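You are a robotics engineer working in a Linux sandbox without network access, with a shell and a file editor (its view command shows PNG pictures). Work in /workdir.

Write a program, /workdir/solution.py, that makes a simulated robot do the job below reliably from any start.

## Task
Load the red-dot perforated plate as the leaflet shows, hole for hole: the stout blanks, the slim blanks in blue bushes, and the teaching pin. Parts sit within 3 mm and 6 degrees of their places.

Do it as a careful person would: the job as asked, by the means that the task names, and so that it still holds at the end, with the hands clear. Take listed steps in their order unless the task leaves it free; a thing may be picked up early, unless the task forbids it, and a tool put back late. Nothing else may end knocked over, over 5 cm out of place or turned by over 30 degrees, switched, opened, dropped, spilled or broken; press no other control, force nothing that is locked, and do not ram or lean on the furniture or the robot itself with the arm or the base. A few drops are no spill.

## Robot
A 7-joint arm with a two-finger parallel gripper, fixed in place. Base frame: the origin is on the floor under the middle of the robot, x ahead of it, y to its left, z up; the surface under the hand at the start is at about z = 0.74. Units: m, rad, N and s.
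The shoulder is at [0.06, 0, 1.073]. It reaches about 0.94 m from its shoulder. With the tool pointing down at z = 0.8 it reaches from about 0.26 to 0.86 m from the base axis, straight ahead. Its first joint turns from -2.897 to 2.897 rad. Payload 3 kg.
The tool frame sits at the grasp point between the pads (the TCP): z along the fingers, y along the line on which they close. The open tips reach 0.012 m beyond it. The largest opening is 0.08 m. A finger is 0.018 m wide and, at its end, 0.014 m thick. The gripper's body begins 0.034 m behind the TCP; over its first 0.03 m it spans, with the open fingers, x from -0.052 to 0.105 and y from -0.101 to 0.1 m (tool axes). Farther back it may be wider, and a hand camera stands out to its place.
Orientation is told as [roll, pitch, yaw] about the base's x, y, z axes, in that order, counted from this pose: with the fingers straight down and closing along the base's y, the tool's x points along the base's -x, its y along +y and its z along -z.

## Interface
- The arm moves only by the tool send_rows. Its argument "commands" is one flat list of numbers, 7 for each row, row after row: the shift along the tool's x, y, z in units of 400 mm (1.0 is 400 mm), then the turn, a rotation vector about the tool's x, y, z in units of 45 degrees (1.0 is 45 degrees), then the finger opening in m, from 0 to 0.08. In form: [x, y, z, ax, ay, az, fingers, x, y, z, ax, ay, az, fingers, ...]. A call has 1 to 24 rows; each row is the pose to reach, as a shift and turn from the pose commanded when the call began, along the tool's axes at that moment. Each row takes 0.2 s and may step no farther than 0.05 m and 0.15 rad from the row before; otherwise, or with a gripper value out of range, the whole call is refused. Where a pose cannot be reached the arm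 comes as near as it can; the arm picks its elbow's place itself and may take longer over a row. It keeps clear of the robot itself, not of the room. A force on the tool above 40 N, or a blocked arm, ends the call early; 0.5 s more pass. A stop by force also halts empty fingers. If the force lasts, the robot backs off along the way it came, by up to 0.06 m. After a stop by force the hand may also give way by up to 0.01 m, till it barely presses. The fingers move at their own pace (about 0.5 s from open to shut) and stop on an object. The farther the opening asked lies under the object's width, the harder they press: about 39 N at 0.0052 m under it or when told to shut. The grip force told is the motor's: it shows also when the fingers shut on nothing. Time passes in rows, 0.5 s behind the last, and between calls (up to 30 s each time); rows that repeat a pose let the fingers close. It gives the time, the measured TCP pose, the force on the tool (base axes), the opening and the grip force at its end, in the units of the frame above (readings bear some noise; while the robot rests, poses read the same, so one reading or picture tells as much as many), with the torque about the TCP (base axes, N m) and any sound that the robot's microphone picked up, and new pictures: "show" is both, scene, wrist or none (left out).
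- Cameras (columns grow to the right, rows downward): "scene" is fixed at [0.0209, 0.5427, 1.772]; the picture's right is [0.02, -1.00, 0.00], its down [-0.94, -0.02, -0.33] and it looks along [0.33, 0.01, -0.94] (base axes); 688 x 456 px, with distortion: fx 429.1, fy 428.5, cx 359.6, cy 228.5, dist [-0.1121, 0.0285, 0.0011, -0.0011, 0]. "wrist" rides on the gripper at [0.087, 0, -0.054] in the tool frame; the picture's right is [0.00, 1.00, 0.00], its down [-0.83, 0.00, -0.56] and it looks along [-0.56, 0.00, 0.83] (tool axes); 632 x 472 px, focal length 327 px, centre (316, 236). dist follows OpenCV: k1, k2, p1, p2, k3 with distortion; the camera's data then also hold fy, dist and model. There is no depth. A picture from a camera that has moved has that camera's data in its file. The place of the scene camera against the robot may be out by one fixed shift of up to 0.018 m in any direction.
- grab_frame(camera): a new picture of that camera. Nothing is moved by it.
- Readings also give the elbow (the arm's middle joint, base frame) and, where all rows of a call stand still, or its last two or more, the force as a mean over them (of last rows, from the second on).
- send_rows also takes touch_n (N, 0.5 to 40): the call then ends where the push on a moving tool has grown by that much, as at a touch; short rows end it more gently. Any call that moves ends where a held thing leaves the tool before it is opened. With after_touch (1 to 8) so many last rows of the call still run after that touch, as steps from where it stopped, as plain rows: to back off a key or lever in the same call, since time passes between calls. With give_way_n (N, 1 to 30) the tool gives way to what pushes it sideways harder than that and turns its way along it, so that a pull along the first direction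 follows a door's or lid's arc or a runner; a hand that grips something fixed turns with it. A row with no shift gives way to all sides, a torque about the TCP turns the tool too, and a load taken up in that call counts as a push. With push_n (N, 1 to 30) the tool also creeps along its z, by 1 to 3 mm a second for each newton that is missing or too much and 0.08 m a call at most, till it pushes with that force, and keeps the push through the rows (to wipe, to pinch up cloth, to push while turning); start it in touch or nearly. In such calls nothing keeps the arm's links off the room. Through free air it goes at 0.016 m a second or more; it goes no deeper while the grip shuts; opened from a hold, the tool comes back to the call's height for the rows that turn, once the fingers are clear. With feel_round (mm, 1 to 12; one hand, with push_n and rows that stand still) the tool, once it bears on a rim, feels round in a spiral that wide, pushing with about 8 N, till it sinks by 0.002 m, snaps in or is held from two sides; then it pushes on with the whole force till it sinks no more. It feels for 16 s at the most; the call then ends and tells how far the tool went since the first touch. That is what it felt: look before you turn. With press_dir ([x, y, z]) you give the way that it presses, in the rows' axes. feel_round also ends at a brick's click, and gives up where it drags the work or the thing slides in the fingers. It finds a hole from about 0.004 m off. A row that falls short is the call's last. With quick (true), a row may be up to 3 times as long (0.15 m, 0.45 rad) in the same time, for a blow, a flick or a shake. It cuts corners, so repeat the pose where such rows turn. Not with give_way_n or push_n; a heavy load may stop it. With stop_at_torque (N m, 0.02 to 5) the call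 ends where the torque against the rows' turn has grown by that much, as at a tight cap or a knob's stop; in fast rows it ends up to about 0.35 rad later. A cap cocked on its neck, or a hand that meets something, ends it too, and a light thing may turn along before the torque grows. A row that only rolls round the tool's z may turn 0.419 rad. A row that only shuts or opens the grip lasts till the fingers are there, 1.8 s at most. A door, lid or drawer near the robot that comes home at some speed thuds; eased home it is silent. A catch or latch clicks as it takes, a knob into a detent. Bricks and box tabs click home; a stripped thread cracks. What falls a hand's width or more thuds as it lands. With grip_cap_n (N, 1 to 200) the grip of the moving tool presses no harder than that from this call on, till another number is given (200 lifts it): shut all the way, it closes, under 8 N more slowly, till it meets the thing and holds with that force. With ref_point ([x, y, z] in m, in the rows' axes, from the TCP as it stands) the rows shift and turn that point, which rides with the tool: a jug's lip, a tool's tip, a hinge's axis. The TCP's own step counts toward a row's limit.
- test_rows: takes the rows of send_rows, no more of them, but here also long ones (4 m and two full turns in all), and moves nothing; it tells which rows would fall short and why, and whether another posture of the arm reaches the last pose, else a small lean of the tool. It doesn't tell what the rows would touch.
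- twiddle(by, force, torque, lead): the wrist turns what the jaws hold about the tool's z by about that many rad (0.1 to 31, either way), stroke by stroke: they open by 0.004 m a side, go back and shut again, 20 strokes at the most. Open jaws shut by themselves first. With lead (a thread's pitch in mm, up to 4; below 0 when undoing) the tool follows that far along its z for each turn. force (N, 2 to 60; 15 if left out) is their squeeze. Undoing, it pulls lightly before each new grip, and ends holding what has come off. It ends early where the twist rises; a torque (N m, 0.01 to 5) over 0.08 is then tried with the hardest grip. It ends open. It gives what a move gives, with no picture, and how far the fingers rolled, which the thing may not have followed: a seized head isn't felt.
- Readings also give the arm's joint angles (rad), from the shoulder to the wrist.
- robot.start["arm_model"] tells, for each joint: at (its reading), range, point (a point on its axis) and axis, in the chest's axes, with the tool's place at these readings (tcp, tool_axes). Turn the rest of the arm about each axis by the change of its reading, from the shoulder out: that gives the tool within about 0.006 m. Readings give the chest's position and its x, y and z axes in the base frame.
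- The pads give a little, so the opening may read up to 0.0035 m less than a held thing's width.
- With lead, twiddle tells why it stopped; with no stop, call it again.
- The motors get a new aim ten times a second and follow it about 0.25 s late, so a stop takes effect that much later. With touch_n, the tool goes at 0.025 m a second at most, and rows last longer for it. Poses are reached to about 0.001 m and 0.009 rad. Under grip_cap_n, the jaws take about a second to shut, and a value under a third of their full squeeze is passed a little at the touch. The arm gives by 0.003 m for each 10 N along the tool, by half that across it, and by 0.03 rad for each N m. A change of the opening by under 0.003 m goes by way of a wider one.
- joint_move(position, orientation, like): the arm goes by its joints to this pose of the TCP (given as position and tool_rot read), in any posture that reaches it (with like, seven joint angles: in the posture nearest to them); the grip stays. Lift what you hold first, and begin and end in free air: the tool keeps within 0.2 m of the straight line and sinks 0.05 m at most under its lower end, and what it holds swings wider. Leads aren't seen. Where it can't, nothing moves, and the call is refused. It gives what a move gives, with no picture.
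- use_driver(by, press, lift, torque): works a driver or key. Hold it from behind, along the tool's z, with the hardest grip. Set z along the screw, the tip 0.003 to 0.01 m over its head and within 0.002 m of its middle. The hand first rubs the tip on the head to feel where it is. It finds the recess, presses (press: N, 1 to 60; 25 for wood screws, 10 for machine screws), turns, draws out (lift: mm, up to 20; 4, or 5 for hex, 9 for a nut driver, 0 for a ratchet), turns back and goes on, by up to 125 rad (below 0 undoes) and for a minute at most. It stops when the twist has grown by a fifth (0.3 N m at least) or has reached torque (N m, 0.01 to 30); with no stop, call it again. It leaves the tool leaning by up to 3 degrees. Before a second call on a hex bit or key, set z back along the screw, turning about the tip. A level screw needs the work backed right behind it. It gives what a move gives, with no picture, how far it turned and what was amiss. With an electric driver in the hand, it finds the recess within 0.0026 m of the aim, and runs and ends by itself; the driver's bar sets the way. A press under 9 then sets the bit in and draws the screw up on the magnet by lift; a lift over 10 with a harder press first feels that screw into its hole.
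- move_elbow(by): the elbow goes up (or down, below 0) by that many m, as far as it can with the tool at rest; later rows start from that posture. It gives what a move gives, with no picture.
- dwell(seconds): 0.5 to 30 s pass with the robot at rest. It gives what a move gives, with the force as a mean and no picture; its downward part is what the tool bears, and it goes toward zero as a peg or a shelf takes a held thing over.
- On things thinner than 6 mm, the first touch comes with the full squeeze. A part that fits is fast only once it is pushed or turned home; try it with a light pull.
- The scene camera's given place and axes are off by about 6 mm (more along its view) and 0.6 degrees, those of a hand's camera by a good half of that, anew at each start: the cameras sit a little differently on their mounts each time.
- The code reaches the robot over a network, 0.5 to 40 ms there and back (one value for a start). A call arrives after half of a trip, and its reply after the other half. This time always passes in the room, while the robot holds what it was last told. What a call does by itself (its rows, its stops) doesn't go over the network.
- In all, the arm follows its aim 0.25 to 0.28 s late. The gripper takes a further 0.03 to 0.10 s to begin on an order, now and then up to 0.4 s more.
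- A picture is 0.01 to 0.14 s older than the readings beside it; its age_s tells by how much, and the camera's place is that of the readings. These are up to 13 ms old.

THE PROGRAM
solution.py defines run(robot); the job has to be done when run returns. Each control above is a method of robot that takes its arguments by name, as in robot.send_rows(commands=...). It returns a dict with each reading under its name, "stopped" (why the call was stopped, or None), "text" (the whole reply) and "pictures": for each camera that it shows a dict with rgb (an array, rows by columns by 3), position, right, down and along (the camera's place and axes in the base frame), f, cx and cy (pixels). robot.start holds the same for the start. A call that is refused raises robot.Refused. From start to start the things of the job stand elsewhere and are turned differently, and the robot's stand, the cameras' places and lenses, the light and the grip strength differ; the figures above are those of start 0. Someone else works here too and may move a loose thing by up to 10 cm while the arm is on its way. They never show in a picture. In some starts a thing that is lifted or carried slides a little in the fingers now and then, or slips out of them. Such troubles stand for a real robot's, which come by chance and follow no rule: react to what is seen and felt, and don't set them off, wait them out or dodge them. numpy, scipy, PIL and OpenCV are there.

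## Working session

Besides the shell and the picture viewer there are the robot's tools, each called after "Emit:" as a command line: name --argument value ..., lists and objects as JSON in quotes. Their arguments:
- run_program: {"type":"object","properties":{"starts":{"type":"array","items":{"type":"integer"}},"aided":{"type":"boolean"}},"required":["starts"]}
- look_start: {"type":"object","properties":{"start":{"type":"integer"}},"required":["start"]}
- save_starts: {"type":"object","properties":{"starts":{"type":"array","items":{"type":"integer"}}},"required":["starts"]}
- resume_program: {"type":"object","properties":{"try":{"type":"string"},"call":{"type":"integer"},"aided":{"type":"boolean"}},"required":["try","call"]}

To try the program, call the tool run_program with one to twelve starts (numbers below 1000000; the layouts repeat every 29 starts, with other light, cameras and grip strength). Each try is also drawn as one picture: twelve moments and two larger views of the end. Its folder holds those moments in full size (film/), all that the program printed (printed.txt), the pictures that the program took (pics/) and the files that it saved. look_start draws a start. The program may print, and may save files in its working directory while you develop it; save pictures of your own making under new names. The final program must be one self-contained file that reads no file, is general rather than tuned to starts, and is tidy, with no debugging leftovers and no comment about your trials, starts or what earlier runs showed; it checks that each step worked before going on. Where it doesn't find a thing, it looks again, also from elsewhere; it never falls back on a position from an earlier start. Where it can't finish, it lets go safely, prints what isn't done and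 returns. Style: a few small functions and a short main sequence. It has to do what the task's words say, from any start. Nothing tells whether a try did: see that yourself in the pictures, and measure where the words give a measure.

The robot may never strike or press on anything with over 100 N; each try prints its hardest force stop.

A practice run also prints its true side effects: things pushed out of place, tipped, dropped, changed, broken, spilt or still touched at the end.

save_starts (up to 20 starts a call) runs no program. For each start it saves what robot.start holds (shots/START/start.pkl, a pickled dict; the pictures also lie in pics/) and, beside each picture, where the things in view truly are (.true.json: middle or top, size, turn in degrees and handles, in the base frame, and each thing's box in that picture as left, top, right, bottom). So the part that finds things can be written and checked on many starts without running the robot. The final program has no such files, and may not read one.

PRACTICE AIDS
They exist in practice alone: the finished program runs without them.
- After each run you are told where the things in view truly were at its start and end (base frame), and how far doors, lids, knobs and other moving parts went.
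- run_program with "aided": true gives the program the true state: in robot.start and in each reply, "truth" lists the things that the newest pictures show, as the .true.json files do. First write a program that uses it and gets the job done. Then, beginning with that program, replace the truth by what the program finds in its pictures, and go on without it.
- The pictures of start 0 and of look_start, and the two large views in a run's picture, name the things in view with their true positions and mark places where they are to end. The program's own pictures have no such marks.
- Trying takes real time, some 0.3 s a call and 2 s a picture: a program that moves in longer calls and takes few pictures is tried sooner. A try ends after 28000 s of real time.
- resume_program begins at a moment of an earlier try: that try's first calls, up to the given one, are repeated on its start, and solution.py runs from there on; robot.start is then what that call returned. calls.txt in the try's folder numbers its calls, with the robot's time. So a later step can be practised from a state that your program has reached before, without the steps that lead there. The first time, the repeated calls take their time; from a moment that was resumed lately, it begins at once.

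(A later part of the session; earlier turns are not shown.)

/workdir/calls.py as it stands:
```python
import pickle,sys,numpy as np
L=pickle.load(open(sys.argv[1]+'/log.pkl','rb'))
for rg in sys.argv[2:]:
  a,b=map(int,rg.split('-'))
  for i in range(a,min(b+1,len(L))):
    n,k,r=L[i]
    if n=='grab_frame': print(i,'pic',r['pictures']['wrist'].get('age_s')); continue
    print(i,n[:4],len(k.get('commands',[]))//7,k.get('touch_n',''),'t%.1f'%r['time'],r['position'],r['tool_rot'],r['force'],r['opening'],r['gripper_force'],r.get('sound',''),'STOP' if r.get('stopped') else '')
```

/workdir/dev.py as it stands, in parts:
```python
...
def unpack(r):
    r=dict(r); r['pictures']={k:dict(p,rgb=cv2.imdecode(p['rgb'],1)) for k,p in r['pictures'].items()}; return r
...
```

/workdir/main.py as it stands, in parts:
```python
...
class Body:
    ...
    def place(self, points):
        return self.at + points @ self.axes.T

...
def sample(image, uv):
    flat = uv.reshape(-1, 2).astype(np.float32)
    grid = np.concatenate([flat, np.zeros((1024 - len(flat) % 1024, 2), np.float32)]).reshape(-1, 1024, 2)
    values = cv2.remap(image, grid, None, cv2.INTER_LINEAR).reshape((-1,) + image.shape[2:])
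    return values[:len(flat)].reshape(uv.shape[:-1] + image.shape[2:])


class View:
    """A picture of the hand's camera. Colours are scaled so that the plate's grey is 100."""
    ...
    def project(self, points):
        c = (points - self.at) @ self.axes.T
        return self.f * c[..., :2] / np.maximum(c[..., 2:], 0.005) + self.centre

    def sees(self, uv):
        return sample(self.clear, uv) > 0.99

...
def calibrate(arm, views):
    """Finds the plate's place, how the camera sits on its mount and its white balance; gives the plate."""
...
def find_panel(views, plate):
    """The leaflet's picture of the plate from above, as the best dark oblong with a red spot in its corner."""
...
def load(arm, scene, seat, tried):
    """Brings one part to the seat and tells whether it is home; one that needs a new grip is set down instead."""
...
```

```bash
cd /workdir; sed -n '/^\[13[0-9]/,/^\[24[0-9]/p' runs/013_start1/trace.txt | cut -c1-190 | head -60; python calls.py runs/013_start1 153-163;  echo; grep -E "seats" runs/013_start{3,7,8}/trace.txt | cut -c1-120; sed -n '/^\[23[0-9]/,/^\[31[0-9]/p' runs/013_start8/trace.txt | cut -c1-190 | head -50;
```

```text
[131 0.0s] is_home bush True s0.76 [-0.2 -0.1  0.5]
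[131 2.9s] plan bush(0.8465 0.2251 0.7405 ax -0.00 -0.00 1.00 s0.78) pick [ 0.8449  0.2248  0.7727  0.2288 -0.3491] place [ 0.5182  0.5308  0.7964  0.0069 -0.3491] seat
[142 0.3s] pick held [ 8.92  0.   30.51] -19.8 open 0.019 grip 37.5
[144 0.0s] see_held [ 8.99  0.07 30.42] -19.8 None
[146 0.0s] see_seat [-0.54  0.24  0.  ]
[148 0.2s] insert foot-seat [-0.02 -0.22  5.5 ] force [0.2, 0.1, -0.1]
[151 0.0s] is_home bush True s0.79 [-0.3 -0.3  0.6]
[151 3.7s] plan bush(0.7499 0.1396 0.7401 ax -0.00 -0.00 1.00 s0.84) pick [ 0.7499  0.1396  0.7726  0.8496 -0.    ] place [0.5524 0.4983 0.794  1.3413 0.    ] seat
[161] MISHAP the fingers did not close on the bush
[196 3.1s] calibrate plate(0.5444 0.5229 0.7799 ax 0.00 -0.00 1.00 s0.00) -44.99 mount [-0.0003 -0.      0.006   0.0028 -0.0022  0.0017]
[196 2.1s] find_panel panel(0.6511 0.6027 0.7611 ax -0.67 -0.55 0.50 s0.80)
[196 0.0s] is_home stout True s0.80 [0.  0.7 0.3]
[196 0.1s] is_home stout True s0.75 [-0.2  0.6  0.2]
[196 0.1s] is_home stout True s0.73 [0.3 0.1 0.2]
[196 0.1s] is_home bush True s0.70 [ 0.2 -0.1  0.3]
[196 0.1s] is_home bush True s0.73 [ 0.3 -0.4  0.6]
[196 15.2s] find_things seats 12 empty 7 spot [0.2955 0.4409 0.7406]
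    narrow holder(0.3950 0.7147 0.7407 ax -0.00 -0.00 1.00 s0.92)
    wide holder(0.6891 0.2969 0.7409 ax -0.00 0.00 1.00 s0.89)
    narrow holder(0.4289 0.9955 0.7400 ax 0.00 0.00 1.00 s0.64)
    bush(0.8368 0.1752 0.7471 ax -0.94 -0.29 0.17 s0.89)
    bush(0.8190 0.3901 0.7408 ax -0.00 -0.00 1.00 s0.84)
    slim(0.6558 0.3594 0.7464 ax -0.00 -0.00 1.00 s0.71)
    slim(0.7230 0.3039 0.7466 ax -0.00 -0.00 1.00 s0.64)
    slim(0.7573 0.2759 0.7465 ax -0.00 -0.00 1.00 s0.62)
    slim(0.6892 0.3317 0.7466 ax -0.00 -0.00 1.00 s0.60)
    pin(0.2519 0.6942 0.7408 ax -0.00 -0.00 1.00 s0.74)
[196 2.6s] plan bush(0.8190 0.3901 0.7408 ax -0.00 -0.00 1.00 s0.84) pick [ 0.8169  0.3902  0.7729 -0.0753 -0.4364] place [ 0.5526  0.4963  0.7971  1.6414 -0.4363] seat
[209 0.3s] pick held [11.56  0.   29.88] -25.1 open 0.0195 grip 36.4
[211 0.0s] see_held [11.38 -0.15 30.08] -25.1 None
[213 0.0s] see_seat [-0.11 -0.22  0.  ]
[219 0.3s] insert foot-seat [-0.38  0.22  4.82] force [-0.3, -0.9, -0.1]
[222 0.0s] is_home bush True s0.77 [-0.5 -0.2  0.4]
[222 1.4s] plan bush(0.8368 0.1752 0.7471 ax -0.94 -0.29 0.17 s0.89) pick [ 0.8086  0.1664  0.757   0.3019 -0.5257] place [ 0.5881  0.4636  0.797  -0.6242  0.8727] seat
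[232 0.3s] pick held [-20.73   0.    24.05] 51.7 open 0.0189 grip 36.9
[234 0.0s] see_held [-20.82  -0.13  23.86] 51.7 None
[236 0.0s] see_seat [0.42 0.12 0.  ]
[238 0.3s] insert foot-seat [0.28 0.24 6.05] force [-0.1, -1.2, -0.5]
[241 0.0s] is_home bush True s0.80 [0.4 0.1 0.4]
153 send 3  t260.8 [0.7496, 0.1399, 0.8819] [0.0, -0.003, 0.848] [0.8, -0.2, 0.0] 0.0287 0.1  
154 pic 0.069
155 send 6  t262.6 [0.7476, 0.1408, 0.8112] [0.0, -0.003, 0.848] [0.5, 0.0, -0.3] 0.0287 0.0  
156 pic 0.081
157 send 3  t263.9 [0.7486, 0.1398, 0.8128] [0.0, -0.003, 0.848] [0.0, -0.5, 0.0] 0.0287 0.1  
158 send 3  t265.0 [0.7494, 0.1399, 0.8119] [0.0, -0.004, 0.85] [0.8, 0.6, 0.3] 0.0287 0.1  
159 send 10 5 t267.6 [0.7487, 0.1396, 0.776] [0.0, -0.003, 0.849] [-0.7, 0.1, -0.3] 0.0287 0.0  
160 send 3  t268.7 [0.7492, 0.1394, 0.7726] [0.0, -0.003, 0.85] [0.1, 0.2, 0.3] 0.0287 0.0  
161 send 5  t270.4 [0.7492, 0.1395, 0.7726] [0.0, -0.004, 0.853] [0.5, 0.3, 0.2] 0.0 28.1  
162 send 5  t272.2 [0.7492, 0.1395, 0.7726] [0.0, -0.004, 0.853] [0.0, 0.2, -0.3] 0.0078 0.0  
163 send 7  t274.1 [0.7494, 0.1401, 0.8217] [0.0, -0.004, 0.853] [0.2, 0.5, 0.3] 0.0078 0.0  

runs/013_start3/trace.txt:[30 19.5s] find_things seats 12 empty 12 spot [0.3849 0.3792 0.7398]
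runs/013_start3/trace.txt:[366 11.9s] find_things seats 15 empty 3 spot [ 0.5107 -0.2165  0.7399]
runs/013_start3/trace.txt:[399 8.2s] find_things seats 14 empty 2 spot [ 0.5105 -0.2163  0.74  ]
runs/013_start3/trace.txt:[433 8.5s] find_things seats 14 empty 2 spot [ 0.5107 -0.2165  0.7406]
runs/013_start3/trace.txt:[466 11.9s] find_things seats 13 empty 1 spot [ 0.5106 -0.2165  0.7399]
runs/013_start3/trace.txt:[499 9.6s] find_things seats 14 empty 2 spot [ 0.5105 -0.2164  0.7402]
runs/013_start3/trace.txt:[533 10.3s] find_things seats 14 empty 2 spot [ 0.5107 -0.2165  0.7403]
runs/013_start3/trace.txt:[566 10.7s] find_things seats 13 empty 1 spot [ 0.5107 -0.2164  0.7397]
runs/013_start7/trace.txt:[30 22.4s] find_things seats 13 empty 13 spot [0.4589 0.303  0.7402]
runs/013_start7/trace.txt:[348 11.6s] find_things seats 13 empty 1 spot [0.4589 0.303  0.74  ]
runs/013_start7/trace.txt:[381 11.0s] find_things seats 15 empty 3 spot [0.4588 0.3029 0.7398]
runs/013_start7/trace.txt:[415 11.0s] find_things seats 14 empty 2 spot [0.457  0.3033 0.74  ]
runs/013_start7/trace.txt:[448 12.5s] find_things seats 13 empty 1 spot [0.4589 0.3031 0.7395]
runs/013_start7/trace.txt:[481 8.5s] find_things seats 13 empty 1 spot [0.4589 0.3031 0.7395]
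runs/013_start7/trace.txt:[515 9.1s] find_things seats 14 empty 2 spot [0.459  0.3031 0.7403]
runs/013_start7/trace.txt:[548 7.6s] find_things seats 12 empty 0 spot [0.457  0.3032 0.7403]
runs/013_start8/trace.txt:[30 23.7s] find_things seats 15 empty 15 spot [0.4649 0.2936 0.74  ]
runs/013_start8/trace.txt:[157 19.1s] find_things seats 15 empty 11 spot [ 0.4887 -0.2582  0.7403]
runs/013_start8/trace.txt:[279 13.9s] find_things seats 15 empty 8 spot [ 0.4884 -0.256   0.7405]
runs/013_start8/trace.txt:[426 9.9s] find_things seats 15 empty 3 spot [ 0.489  -0.2563  0.7402]
runs/013_start8/trace.txt:[459 11.6s] find_things seats 15 empty 3 spot [ 0.4886 -0.2561  0.7402]
runs/013_start8/trace.txt:[526 10.0s] find_things seats 15 empty 3 spot [ 0.489  -0.2563  0.7394]
runs/013_start8/trace.txt:[559 10.9s] find_things seats 15 empty 3 spot [ 0.4888 -0.2563  0.7398]
[231 0.0s] see_seat [ 0.18 -0.47  0.  ]
[233 0.4s] insert foot-seat [ 0.52 -0.13  5.04] force [-0.1, 0.6, -0.1]
[236 0.0s] is_home bush True s0.75 [ 0.2 -0.4  0.7]
[236 2.5s] plan slim(0.7229 -0.2262 0.7460 ax -0.00 0.00 1.00 s0.76) pick [ 0.7229 -0.2262  0.812  -0.3788 -0.    ] place [0.6435 0.0546 0.8213 0.3432 0.    ] seat
   stop@246 stopped in row 7: the held thing left the tool; the commanded pose is now the measured one [-0.5, -0.3, -0.1]
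[246] MISHAP the slim is not in the fingers
[279 3.3s] calibrate plate(0.6550 -0.0144 0.7798 ax 0.00 -0.00 1.00 s0.00) -90.13 mount [ 0.0004 -0.0009  0.0021 -0.0019  0.0047  0.0005]
[279 2.2s] find_panel panel(0.8497 -0.0734 0.7606 ax -0.86 -0.03 0.51 s0.87)
[279 0.1s] is_home stout True s0.78 [-0.4 -0.4  0.2]
[279 0.0s] is_home stout True s0.76 [ 0.1  0.3 -0.1]
[279 0.0s] is_home stout True s0.76 [ 0.3 -0.4 -0.3]
[279 0.1s] is_home bush True s0.72 [0.2 0.1 0.5]
[279 0.1s] is_home bush True s0.75 [0.7 0.5 0.5]
[279 0.1s] is_home bush True s0.79 [0.4 0.1 0.4]
[279 0.1s] is_home bush True s0.78 [ 0.2 -0.3  0.3]
[279 13.9s] find_things seats 15 empty 8 spot [ 0.4884 -0.256   0.7405]
    narrow holder(0.6368 0.2396 0.7409 ax 0.00 0.00 1.00 s0.94)
    wide holder(0.7152 -0.2973 0.7407 ax 0.00 -0.00 1.00 s0.90)
    slim(0.7227 -0.2267 0.7462 ax 0.00 0.00 1.00 s0.75)
    slim(0.7601 -0.3534 0.7462 ax -0.00 0.00 1.00 s0.73)
    slim(0.7355 -0.2687 0.7461 ax 0.00 0.00 1.00 s0.70)
    slim(0.7473 -0.3109 0.7462 ax -0.00 0.00 1.00 s0.68)
    pin(0.7808 0.1600 0.7407 ax 0.00 -0.00 1.00 s0.89)
[279 2.4s] plan slim(0.7227 -0.2267 0.7462 ax 0.00 0.00 1.00 s0.75) pick [ 0.7227 -0.2267  0.8122  0.9203  0.0001] place [0.6434 0.0546 0.8215 0.3434 0.    ] seat
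[295 0.3s] pick held [-0.27 -0.   66.29] -0.2 open 0.0078 grip 26.2
[297 0.0s] see_held [-0.31  0.1  66.19] -0.2 None
[299 0.0s] see_seat [-0.07  0.13  0.  ]
[301 0.2s] insert foot-seat [0.96 0.79 0.79] force [-0.5, 0.7, -1.2]
[304 0.0s] is_home slim True s0.67 [-0.2  0.3  0.9]
[304 2.3s] plan slim(0.7355 -0.2687 0.7461 ax 0.00 0.00 1.00 s0.70) pick [ 0.7355 -0.2687  0.8121 -0.3285  0.    ] place [0.6433 0.0086 0.8215 0.1648 0.    ] seat
[317 0.3s] pick held [ 0.02  0.   66.12] 0.3 open 0.0075 grip 26.1
```

```bash
cd /workdir; cat > rounds.py <<'E'
"""extracts the views of each look_round of a run into tmp/views_RUN.pkl (raw pictures with their readings)"""
import sys,pickle,numpy as np,main as m,dev
class A(m.Arm):
    def __init__(s,r): s.reading=r; s.mount=np.zeros(6); s.gain=np.ones(3,np.float32); s.held=None
def views_at(L,end,n=14,arm=None):
    idx=[i for i in range(end+1) if L[i][0]=='grab_frame'][-n:]; V=[]
    for i in idx:
        j=i
        while 'position' not in L[j][2]: j-=1
        a=A(L[j][2])
        if arm is not None: a.mount,a.gain=arm.mount,arm.gain
        V.append(m.View(dev.unpack(L[i][2])['pictures']['wrist'],a))
    return V,a
E
python - <<'E'
import pickle,numpy as np,cv2,main as m,rounds
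np.set_printoptions(precision=2,suppress=True,linewidth=200)
ims=[]
for s,end in ((8,30),(3,366),(7,30)):
    L=pickle.load(open(f'runs/013_start{s}/log.pkl','rb'))
    V,arm=rounds.views_at(L,end); plate=m.calibrate(arm,V); panel=m.find_panel(V,plate)
    g=np.stack(np.meshgrid(np.arange(-0.01,0.13,0.0005),np.arange(0.1,-0.01,-0.0005),[0]),-1)[:,:,0]
    row=[]
    for v in V:
        uv=v.project(panel.place(g))
        if v.sees(uv).mean()>0.3: row.append((m.sample(v.rgb,uv)*v.sees(uv)[...,None]*1.5).clip(0,255).astype(np.uint8)[...,::-1])
    print(s,len(row)); row=(row+[0*row[0]]*6)[:6]; ims.append(np.hstack(row))
cv2.imwrite('tmp/a.png',np.vstack(ims))
E
```

```text
8 7
3 9
7 9
```

View /workdir/tmp/a.png

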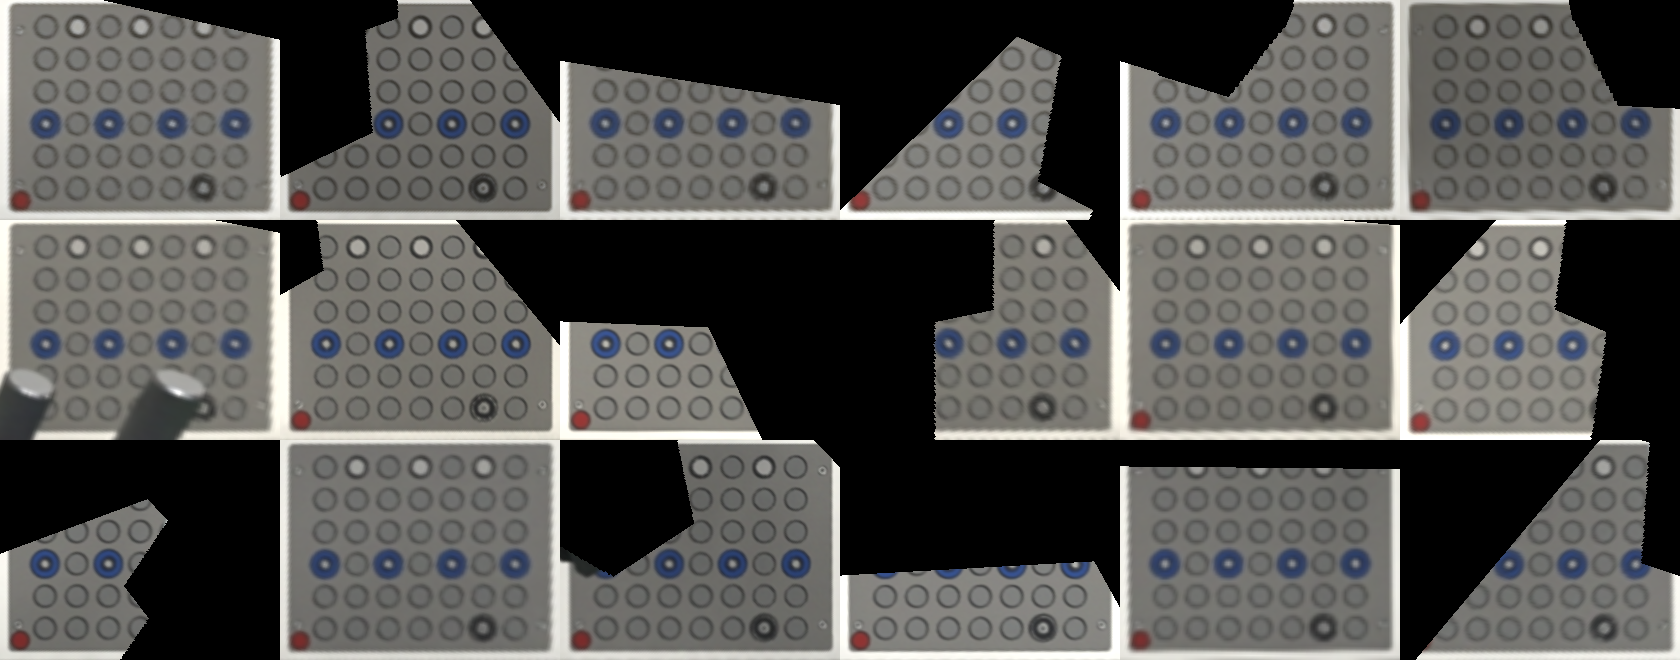

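```bash
cd /workdir; sed -n '/^\[9[0-9]/,/^\[13[5-9]/p' runs/013_start3/trace.txt | cut -c1-170 | tail -16; python calls.py runs/013_start3 107-135; sed -n '/^\[10[0-9]/,/^\[13[0-9]/p' runs/013_start7/trace.txt | cut -c1-170 | tail -12; python - <<'E'
import pickle,numpy as np
for s,rg in ((3,range(110,134)),(7,range(120,131))):
    L=pickle.load(open(f'/workdir/runs/013_start{s}/log.pkl','rb'))
    for i in rg:
        if 'position' in L[i][2]: print(s,i,L[i][2]['position'],[(t['centre'],t['tilt']) for t in L[i][2]['truth'] if 'bush' in t['name'] and t['centre'][2]>0.765],'STOP' if L[i][2]['stopped'] else '')
E
```

```text
[91 0.2s] insert foot-seat [-0.92  0.49  1.74] force [1.5, -2.9, -1.3]
[94 0.0s] is_home stout True s0.74 [-0.7  0.2  1.2]
[94 2.5s] plan bush(0.5073 -0.0235 0.7400 ax 0.00 0.00 1.00 s0.84) pick [ 0.5073 -0.0235  0.7725  0.4975  0.    ] place [ 0.643   0.104   0.7936 -0.1734  0.    ] seat
[104 0.2s] pick held [-0.62 -0.   32.51] 0.1 open 0.0191 grip 39.8
[106 0.0s] see_held [ 0.04  0.02 32.2 ] 0.1 None
[108 0.0s] see_seat [0.02 0.68 0.  ]
   stop@114 stopped in row 5: the force on the tool changed by as much as was asked; the commanded pos [-0.3, -0.8, 0.3]
[117 0.0s] see_seat [-0.    0.58  0.  ]
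   stop@120 stopped in row 5: the force on the tool changed by as much as was asked; the commanded pos [-1.0, -0.3, 2.9]
[123 0.0s] see_seat [-0.23  0.71  0.  ]
   stop@128 stopped in row 5: the force on the tool changed by as much as was asked; the commanded pos [0.2, 0.5, 1.0]
[131 0.0s] see_seat [0.08 0.52 0.  ]
[133 0.7s] insert foot-seat [0.03 1.38 4.13] force [-3.0, -2.5, 2.0]
[136 0.0s] is_home bush True s0.79 [0.3 0.8 0.9]
107 send 4  t188.8 [0.643, 0.1042, 0.8161] [0.004, 0.0, -0.174] [-0.5, -0.1, -0.5] 0.0191 40.4  
108 pic 0.122
109 send 3  t190.1 [0.6421, 0.1055, 0.8152] [0.004, 0.0, -0.174] [-0.2, -0.5, -0.7] 0.0191 40.1  
110 send 3  t191.2 [0.6435, 0.1037, 0.8143] [0.004, 0.0, -0.174] [-0.4, -0.2, 0.1] 0.0191 40.0  
111 send 3  t192.4 [0.6435, 0.1037, 0.8144] [0.004, 0.0, -0.174] [-0.5, -0.6, 0.0] 0.0191 39.9  
112 send 3  t193.5 [0.6427, 0.105, 0.8132] [0.004, 0.0, -0.174] [0.0, -0.1, -0.2] 0.0191 39.7  
113 send 3  t194.6 [0.6426, 0.1052, 0.8154] [0.004, 0.0, -0.174] [0.5, -0.4, -0.9] 0.0191 39.7  
114 send 10 12 t196.1 [0.6428, 0.1052, 0.8107] [0.004, 0.0, -0.174] [-0.3, -0.8, 0.3] 0.0191 39.8  STOP
115 send 3  t197.2 [0.6433, 0.1063, 0.815] [0.004, 0.0, -0.174] [-0.9, -0.4, -0.4] 0.0191 40.0  
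116 send 3  t198.4 [0.6425, 0.1038, 0.8173] [0.004, 0.0, -0.174] [-0.5, -0.8, 0.6] 0.0191 40.6  
117 pic 0.106
118 send 3  t199.6 [0.6426, 0.1039, 0.8152] [0.004, 0.0, -0.174] [0.7, 0.3, -0.7] 0.0191 40.1  
119 send 3  t200.8 [0.6432, 0.1041, 0.8151] [0.004, 0.0, -0.174] [-0.7, -0.8, 0.5] 0.0191 40.0  
120 send 10 12 t202.3 [0.6431, 0.1054, 0.8107] [0.004, 0.0, -0.174] [-1.0, -0.3, 2.9] 0.0191 39.9  STOP
121 send 3  t203.4 [0.644, 0.1049, 0.8148] [0.004, 0.0, -0.174] [-0.3, -0.1, 0.5] 0.0191 40.6  
122 send 3  t204.5 [0.6425, 0.1042, 0.8173] [0.004, 0.0, -0.174] [-0.5, 0.3, 0.6] 0.0191 40.6  
123 pic 0.115
124 send 3  t205.8 [0.645, 0.1048, 0.8152] [0.004, 0.0, -0.174] [-0.7, -0.3, 0.3] 0.0191 39.7  
125 send 3  t206.9 [0.6441, 0.1052, 0.8143] [0.004, 0.0, -0.174] [0.5, 0.6, -0.3] 0.0191 40.0  
126 send 3  t208.1 [0.6437, 0.1039, 0.813] [0.004, 0.0, -0.174] [0.6, -0.2, -0.8] 0.0191 39.9  
127 send 3  t209.2 [0.6445, 0.105, 0.8148] [0.004, 0.0, -0.174] [-0.3, -0.9, -0.1] 0.0191 40.4  
128 send 10 12 t210.7 [0.6454, 0.1051, 0.8119] [0.004, 0.0, -0.174] [0.2, 0.5, 1.0] 0.0191 39.9  STOP
129 send 3  t211.9 [0.6442, 0.1052, 0.8155] [0.004, 0.0, -0.174] [-0.5, -0.1, -1.2] 0.0191 39.9  
130 send 3  t213.0 [0.6427, 0.103, 0.8173] [0.004, 0.0, -0.173] [0.1, -0.2, -0.5] 0.0191 39.9  
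131 pic 0.099
132 send 3  t214.3 [0.6439, 0.1057, 0.8134] [0.004, 0.0, -0.174] [0.1, -0.2, -0.6] 0.0191 39.6  
133 send 9 12 t216.6 [0.6431, 0.1053, 0.7946] [0.002, 0.002, -0.174] [-3.0, -2.5, 2.0] 0.0191 40.0  
134 send 5  t218.6 [0.643, 0.1052, 0.7946] [0.004, 0.0, -0.173] [-0.6, -1.0, 1.0] 0.027 0.1  
135 send 7  t220.5 [0.6427, 0.1064, 0.8441] [0.004, 0.0, -0.174] [-0.6, 0.4, 0.0] 0.027 0.1  
[100 0.2s] insert foot-seat [-0.55  0.22  0.51] force [-0.7, -2.6, -2.0]
[103 0.0s] is_home stout True s0.66 [-0.6  0.   0.8]
[103 2.6s] plan bush(0.5094 0.1040 0.7401 ax 0.00 -0.00 1.00 s0.87) pick [0.5094 0.104  0.7726 0.8773 0.    ] place [ 0.6431  0.154   0.794  -0.1919  0.    ] seat
[114 0.2s] pick held [-0.24 -0.   33.23] 0.3 open 0.0191 grip 32.5
[116 0.0s] see_held [ 0.47  0.15 35.47] 0.3 None
[118 0.0s] see_seat [-0.02  0.02  0.  ]
   stop@124 stopped in row 4: the force on the tool changed by as much as was asked; the commanded pos [0.0, 0.1, 1.0]
[127 0.0s] see_seat [0.24 0.21 0.  ]
[129 0.4s] insert foot-seat [-0.16  0.01  1.35] force [0.1, 0.1, -0.7]
[132 0.0s] is_home bush True s0.80 [ 0.1 -0.   1.1]
3 110 [0.6435, 0.1037, 0.8143] [([0.645, 0.104, 0.799], 0)] 
3 111 [0.6435, 0.1037, 0.8144] [([0.644, 0.104, 0.799], 0)] 
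3 112 [0.6427, 0.105, 0.8132] [([0.644, 0.105, 0.798], 0)] 
3 113 [0.6426, 0.1052, 0.8154] [([0.644, 0.105, 0.8], 0)] 
3 114 [0.6428, 0.1052, 0.8107] [([0.644, 0.105, 0.795], 0)] STOP
3 115 [0.6433, 0.1063, 0.815] [([0.644, 0.106, 0.799], 0)] 
3 116 [0.6425, 0.1038, 0.8173] [([0.644, 0.104, 0.802], 0)] 
3 118 [0.6426, 0.1039, 0.8152] [([0.644, 0.104, 0.8], 0)] 
3 119 [0.6432, 0.1041, 0.8151] [([0.644, 0.104, 0.799], 0)] 
3 120 [0.6431, 0.1054, 0.8107] [([0.644, 0.105, 0.795], 0)] STOP
3 121 [0.644, 0.1049, 0.8148] [([0.645, 0.105, 0.799], 0)] 
3 122 [0.6425, 0.1042, 0.8173] [([0.644, 0.104, 0.802], 0)] 
3 124 [0.645, 0.1048, 0.8152] [([0.646, 0.105, 0.8], 0)] 
3 125 [0.6441, 0.1052, 0.8143] [([0.645, 0.105, 0.799], 0)] 
3 126 [0.6437, 0.1039, 0.813] [([0.645, 0.104, 0.798], 0)] 
3 127 [0.6445, 0.105, 0.8148] [([0.646, 0.105, 0.799], 0)] 
3 128 [0.6454, 0.1051, 0.8119] [([0.647, 0.105, 0.796], 0)] STOP
3 129 [0.6442, 0.1052, 0.8155] [([0.645, 0.105, 0.8], 0)] 
3 130 [0.6427, 0.103, 0.8173] [([0.644, 0.103, 0.802], 0)] 
3 132 [0.6439, 0.1057, 0.8134] [([0.645, 0.105, 0.798], 0)] 
3 133 [0.6431, 0.1053, 0.7946] [([0.644, 0.105, 0.779], 0)] 
7 120 [0.6431, 0.1535, 0.8174] [([0.644, 0.153, 0.798], 0)] 
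7 121 [0.6439, 0.1531, 0.8184] [([0.645, 0.153, 0.799], 0)] 
7 122 [0.6431, 0.1542, 0.8176] [([0.644, 0.154, 0.798], 0)] 
7 123 [0.6441, 0.1542, 0.8175] [([0.645, 0.154, 0.798], 0)] 
7 124 [0.6445, 0.1534, 0.8161] [([0.645, 0.153, 0.797], 0)] STOP
7 125 [0.6435, 0.1534, 0.8186] [([0.644, 0.153, 0.799], 0)] 
7 126 [0.6446, 0.154, 0.8211] [([0.645, 0.154, 0.801], 0)] 
7 128 [0.6435, 0.1542, 0.8177] [([0.644, 0.154, 0.798], 0)] 
7 129 [0.6435, 0.1536, 0.7955] [([0.644, 0.154, 0.776], 3)] 
7 130 [0.6443, 0.1536, 0.7947] [([0.644, 0.154, 0.775], 0)] 
```

```bash
cd /workdir; cat > solution.py <<'E'
import numpy as np
def run(robot):
    def show(r):
        print(r['time'],r['position'],r['tool_rot'],r['force'],r['opening'],r['stopped'],[(t['centre'],t['tilt']) for t in r.get('truth',[]) if 'bush' in t['name'] and t['centre'][2]>0.765])
    r=robot.send_rows(commands=[0,0,0,0,0,0,0]*2,show='wrist'); show(r)
    for off in ((0,0),(2.0,0),(0,-2.5),(-3,2)):
        r=robot.send_rows(commands=[0,0,0,0,0,0,0]*2,push_n=8,feel_round=4,press_dir=[0,0,1]); show(r); print(r['text'].split('\n')[-2:])
        dz=0.813-r['position'][2]
        r=robot.send_rows(commands=[0,0,-dz/2/0.4,0,0,0,0, 0,0,-dz/0.4,0,0,0,0, 0,0,-dz/0.4,0,0,0,0]); 
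        r=robot.send_rows(commands=[(off[0]+1)/400,off[1]/400,0,0,0,0,0]*2); show(r)
E
```

```text
(no output)
```

Emit:
resume_program --try "runs/013_start3" --call 114 --aided true

```text
start 3: the program ran to its end; ended at 233 s after 13 calls; force stops 0; side effects: ld bush1 is still touched; picture: runs/014_start3/film.png
truly, at the start (base frame, m): stout carbide blank middle [0.57, 0.306, 0.796], turned 101.0 degrees; stout carbide blank middle [0.579, 0.263, 0.796], turned 101.0 degrees; stout carbide blank middle [0.587, 0.22, 0.796], turned 101.0 degrees; teaching pin middle [0.659, 0.238, 0.781], turned 146.0 degrees; reducing bush middle [0.489, -0.244, 0.756], turned 110.0 degrees; slim carbide blank middle [0.729, -0.187, 0.786], turned 87.0 degrees; reducing bush middle [0.508, -0.024, 0.756], turned -40.0 degrees; slim carbide blank middle [0.727, -0.231, 0.786], turned 87.0 degrees; reducing bush middle [0.874, -0.224, 0.756], turned -13.0 degrees; slim carbide blank middle [0.725, -0.275, 0.786], turned 87.0 degrees; reducing bush middle [0.561, -0.18, 0.756], turned -4.0 degrees; slim carbide blank middle [0.723, -0.319, 0.786], turned 87.0 degrees; red-dot perforated plate middle [0.655, 0.035, 0.767], turned -90.0 degrees; wide blank holder middle [0.699, -0.252, 0.755], turned -93.0 degrees
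truly, at the end (base frame, m): stout carbide blank middle [0.712, -0.009, 0.805], turned 92.0 degrees; stout carbide blank middle [0.712, 0.037, 0.805], turned 54.0 degrees; stout carbide blank middle [0.713, 0.082, 0.805], turned 80.0 degrees; teaching pin middle [0.659, 0.238, 0.781], turned 146.0 degrees; reducing bush middle [0.489, -0.244, 0.756], turned 110.0 degrees; slim carbide blank middle [0.729, -0.187, 0.786], turned 87.0 degrees; reducing bush middle [0.644, 0.109, 0.798], turned -75.0 degrees; slim carbide blank middle [0.727, -0.231, 0.786], turned 87.0 degrees; reducing bush middle [0.874, -0.224, 0.756], turned -13.0 degrees; slim carbide blank middle [0.725, -0.275, 0.786], turned 87.0 degrees; reducing bush middle [0.561, -0.18, 0.756], turned -4.0 degrees; slim carbide blank middle [0.723, -0.319, 0.786], turned 87.0 degrees; red-dot perforated plate middle [0.654, 0.036, 0.767], turned -90.0 degrees; narrow blank holder middle [0.574, 0.285, 0.755], turned -79.0 degrees; leaflet middle [0.878, 0.018, 0.873], turned -90.0 degrees; wide blank holder middle [0.699, -0.252, 0.755], turned -93.0 degrees
198.2 [0.6437, 0.1049, 0.793] [-0.004, -0.002, -0.171] [-1.0, -3.2, 0.9] 0.019 None [([0.644, 0.105, 0.778], 0)]
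204.9 [0.6407, 0.1035, 0.7925] [0.003, -0.014, -0.159] [0.9, 0.7, 1.0] 0.019 stopped in row 2: it sank and bears again, or is held from two sides; the commanded pose is now the measured one [([0.641, 0.103, 0.777], 1)]
['chest axes: [[1.0, 0.0, 0.0], [0.0, 1.0, 0.0], [0.0, 0.0, 1.0]]', 'stopped in row 2: it sank and bears again, or is held from two sides; the commanded pose is now the measured one']
207.0 [0.6391, 0.1035, 0.8121] [0.004, -0.012, -0.159] [1.3, -0.2, 0.5] 0.019 None [([0.64, 0.103, 0.797], 1)]
211.2 [0.6408, 0.1041, 0.7928] [-0.005, -0.016, -0.157] [-0.3, -0.1, -0.2] 0.019 stopped in row 2: it sank and bears again, or is held from two sides; the commanded pose is now the measured one [([0.641, 0.104, 0.777], 1)]
['chest axes: [[1.0, 0.0, 0.0], [0.0, 1.0, 0.0], [0.0, 0.0, 1.0]]', 'stopped in row 2: it sank and bears again, or is held from two sides; the commanded pose is now the measured one']
213.2 [0.637, 0.1038, 0.8134] [-0.005, -0.016, -0.159] [0.5, -0.4, 0.4] 0.019 None [([0.638, 0.104, 0.798], 1)]
219.8 [0.6416, 0.1038, 0.7923] [0.0, -0.012, -0.159] [-0.7, 0.9, -0.6] 0.019 stopped in row 2: it sank and bears again, or is held from two sides; the commanded pose is now the measured one [([0.642, 0.104, 0.777], 1)]
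['chest axes: [[1.0, 0.0, 0.0], [0.0, 1.0, 0.0], [0.0, 0.0, 1.0]]', 'stopped in row 2: it sank and bears again, or is held from two sides; the commanded pose is now the measured one']
221.8 [0.6406, 0.1026, 0.8135] [0.0, -0.012, -0.157] [0.9, -0.1, 0.4] 0.019 None [([0.641, 0.103, 0.798], 1)]
231.0 [0.6408, 0.106, 0.7924] [-0.001, -0.012, -0.133] [1.1, -0.4, 0.9] 0.019 stopped in row 2: it sank and bears again, or is held from two sides; the commanded pose is now the measured one [([0.641, 0.106, 0.777], 1)]
['chest axes: [[1.0, 0.0001, 0.0], [-0.0001, 1.0, 0.0], [0.0, 0.0, 1.0]]', 'stopped in row 2: it sank and bears again, or is held from two sides; the commanded pose is now the measured one']
233.1 [0.643, 0.1086, 0.8135] [-0.001, -0.012, -0.133] [-1.3, 0.0, -0.7] 0.019 None [([0.644, 0.109, 0.798], 1)]
```

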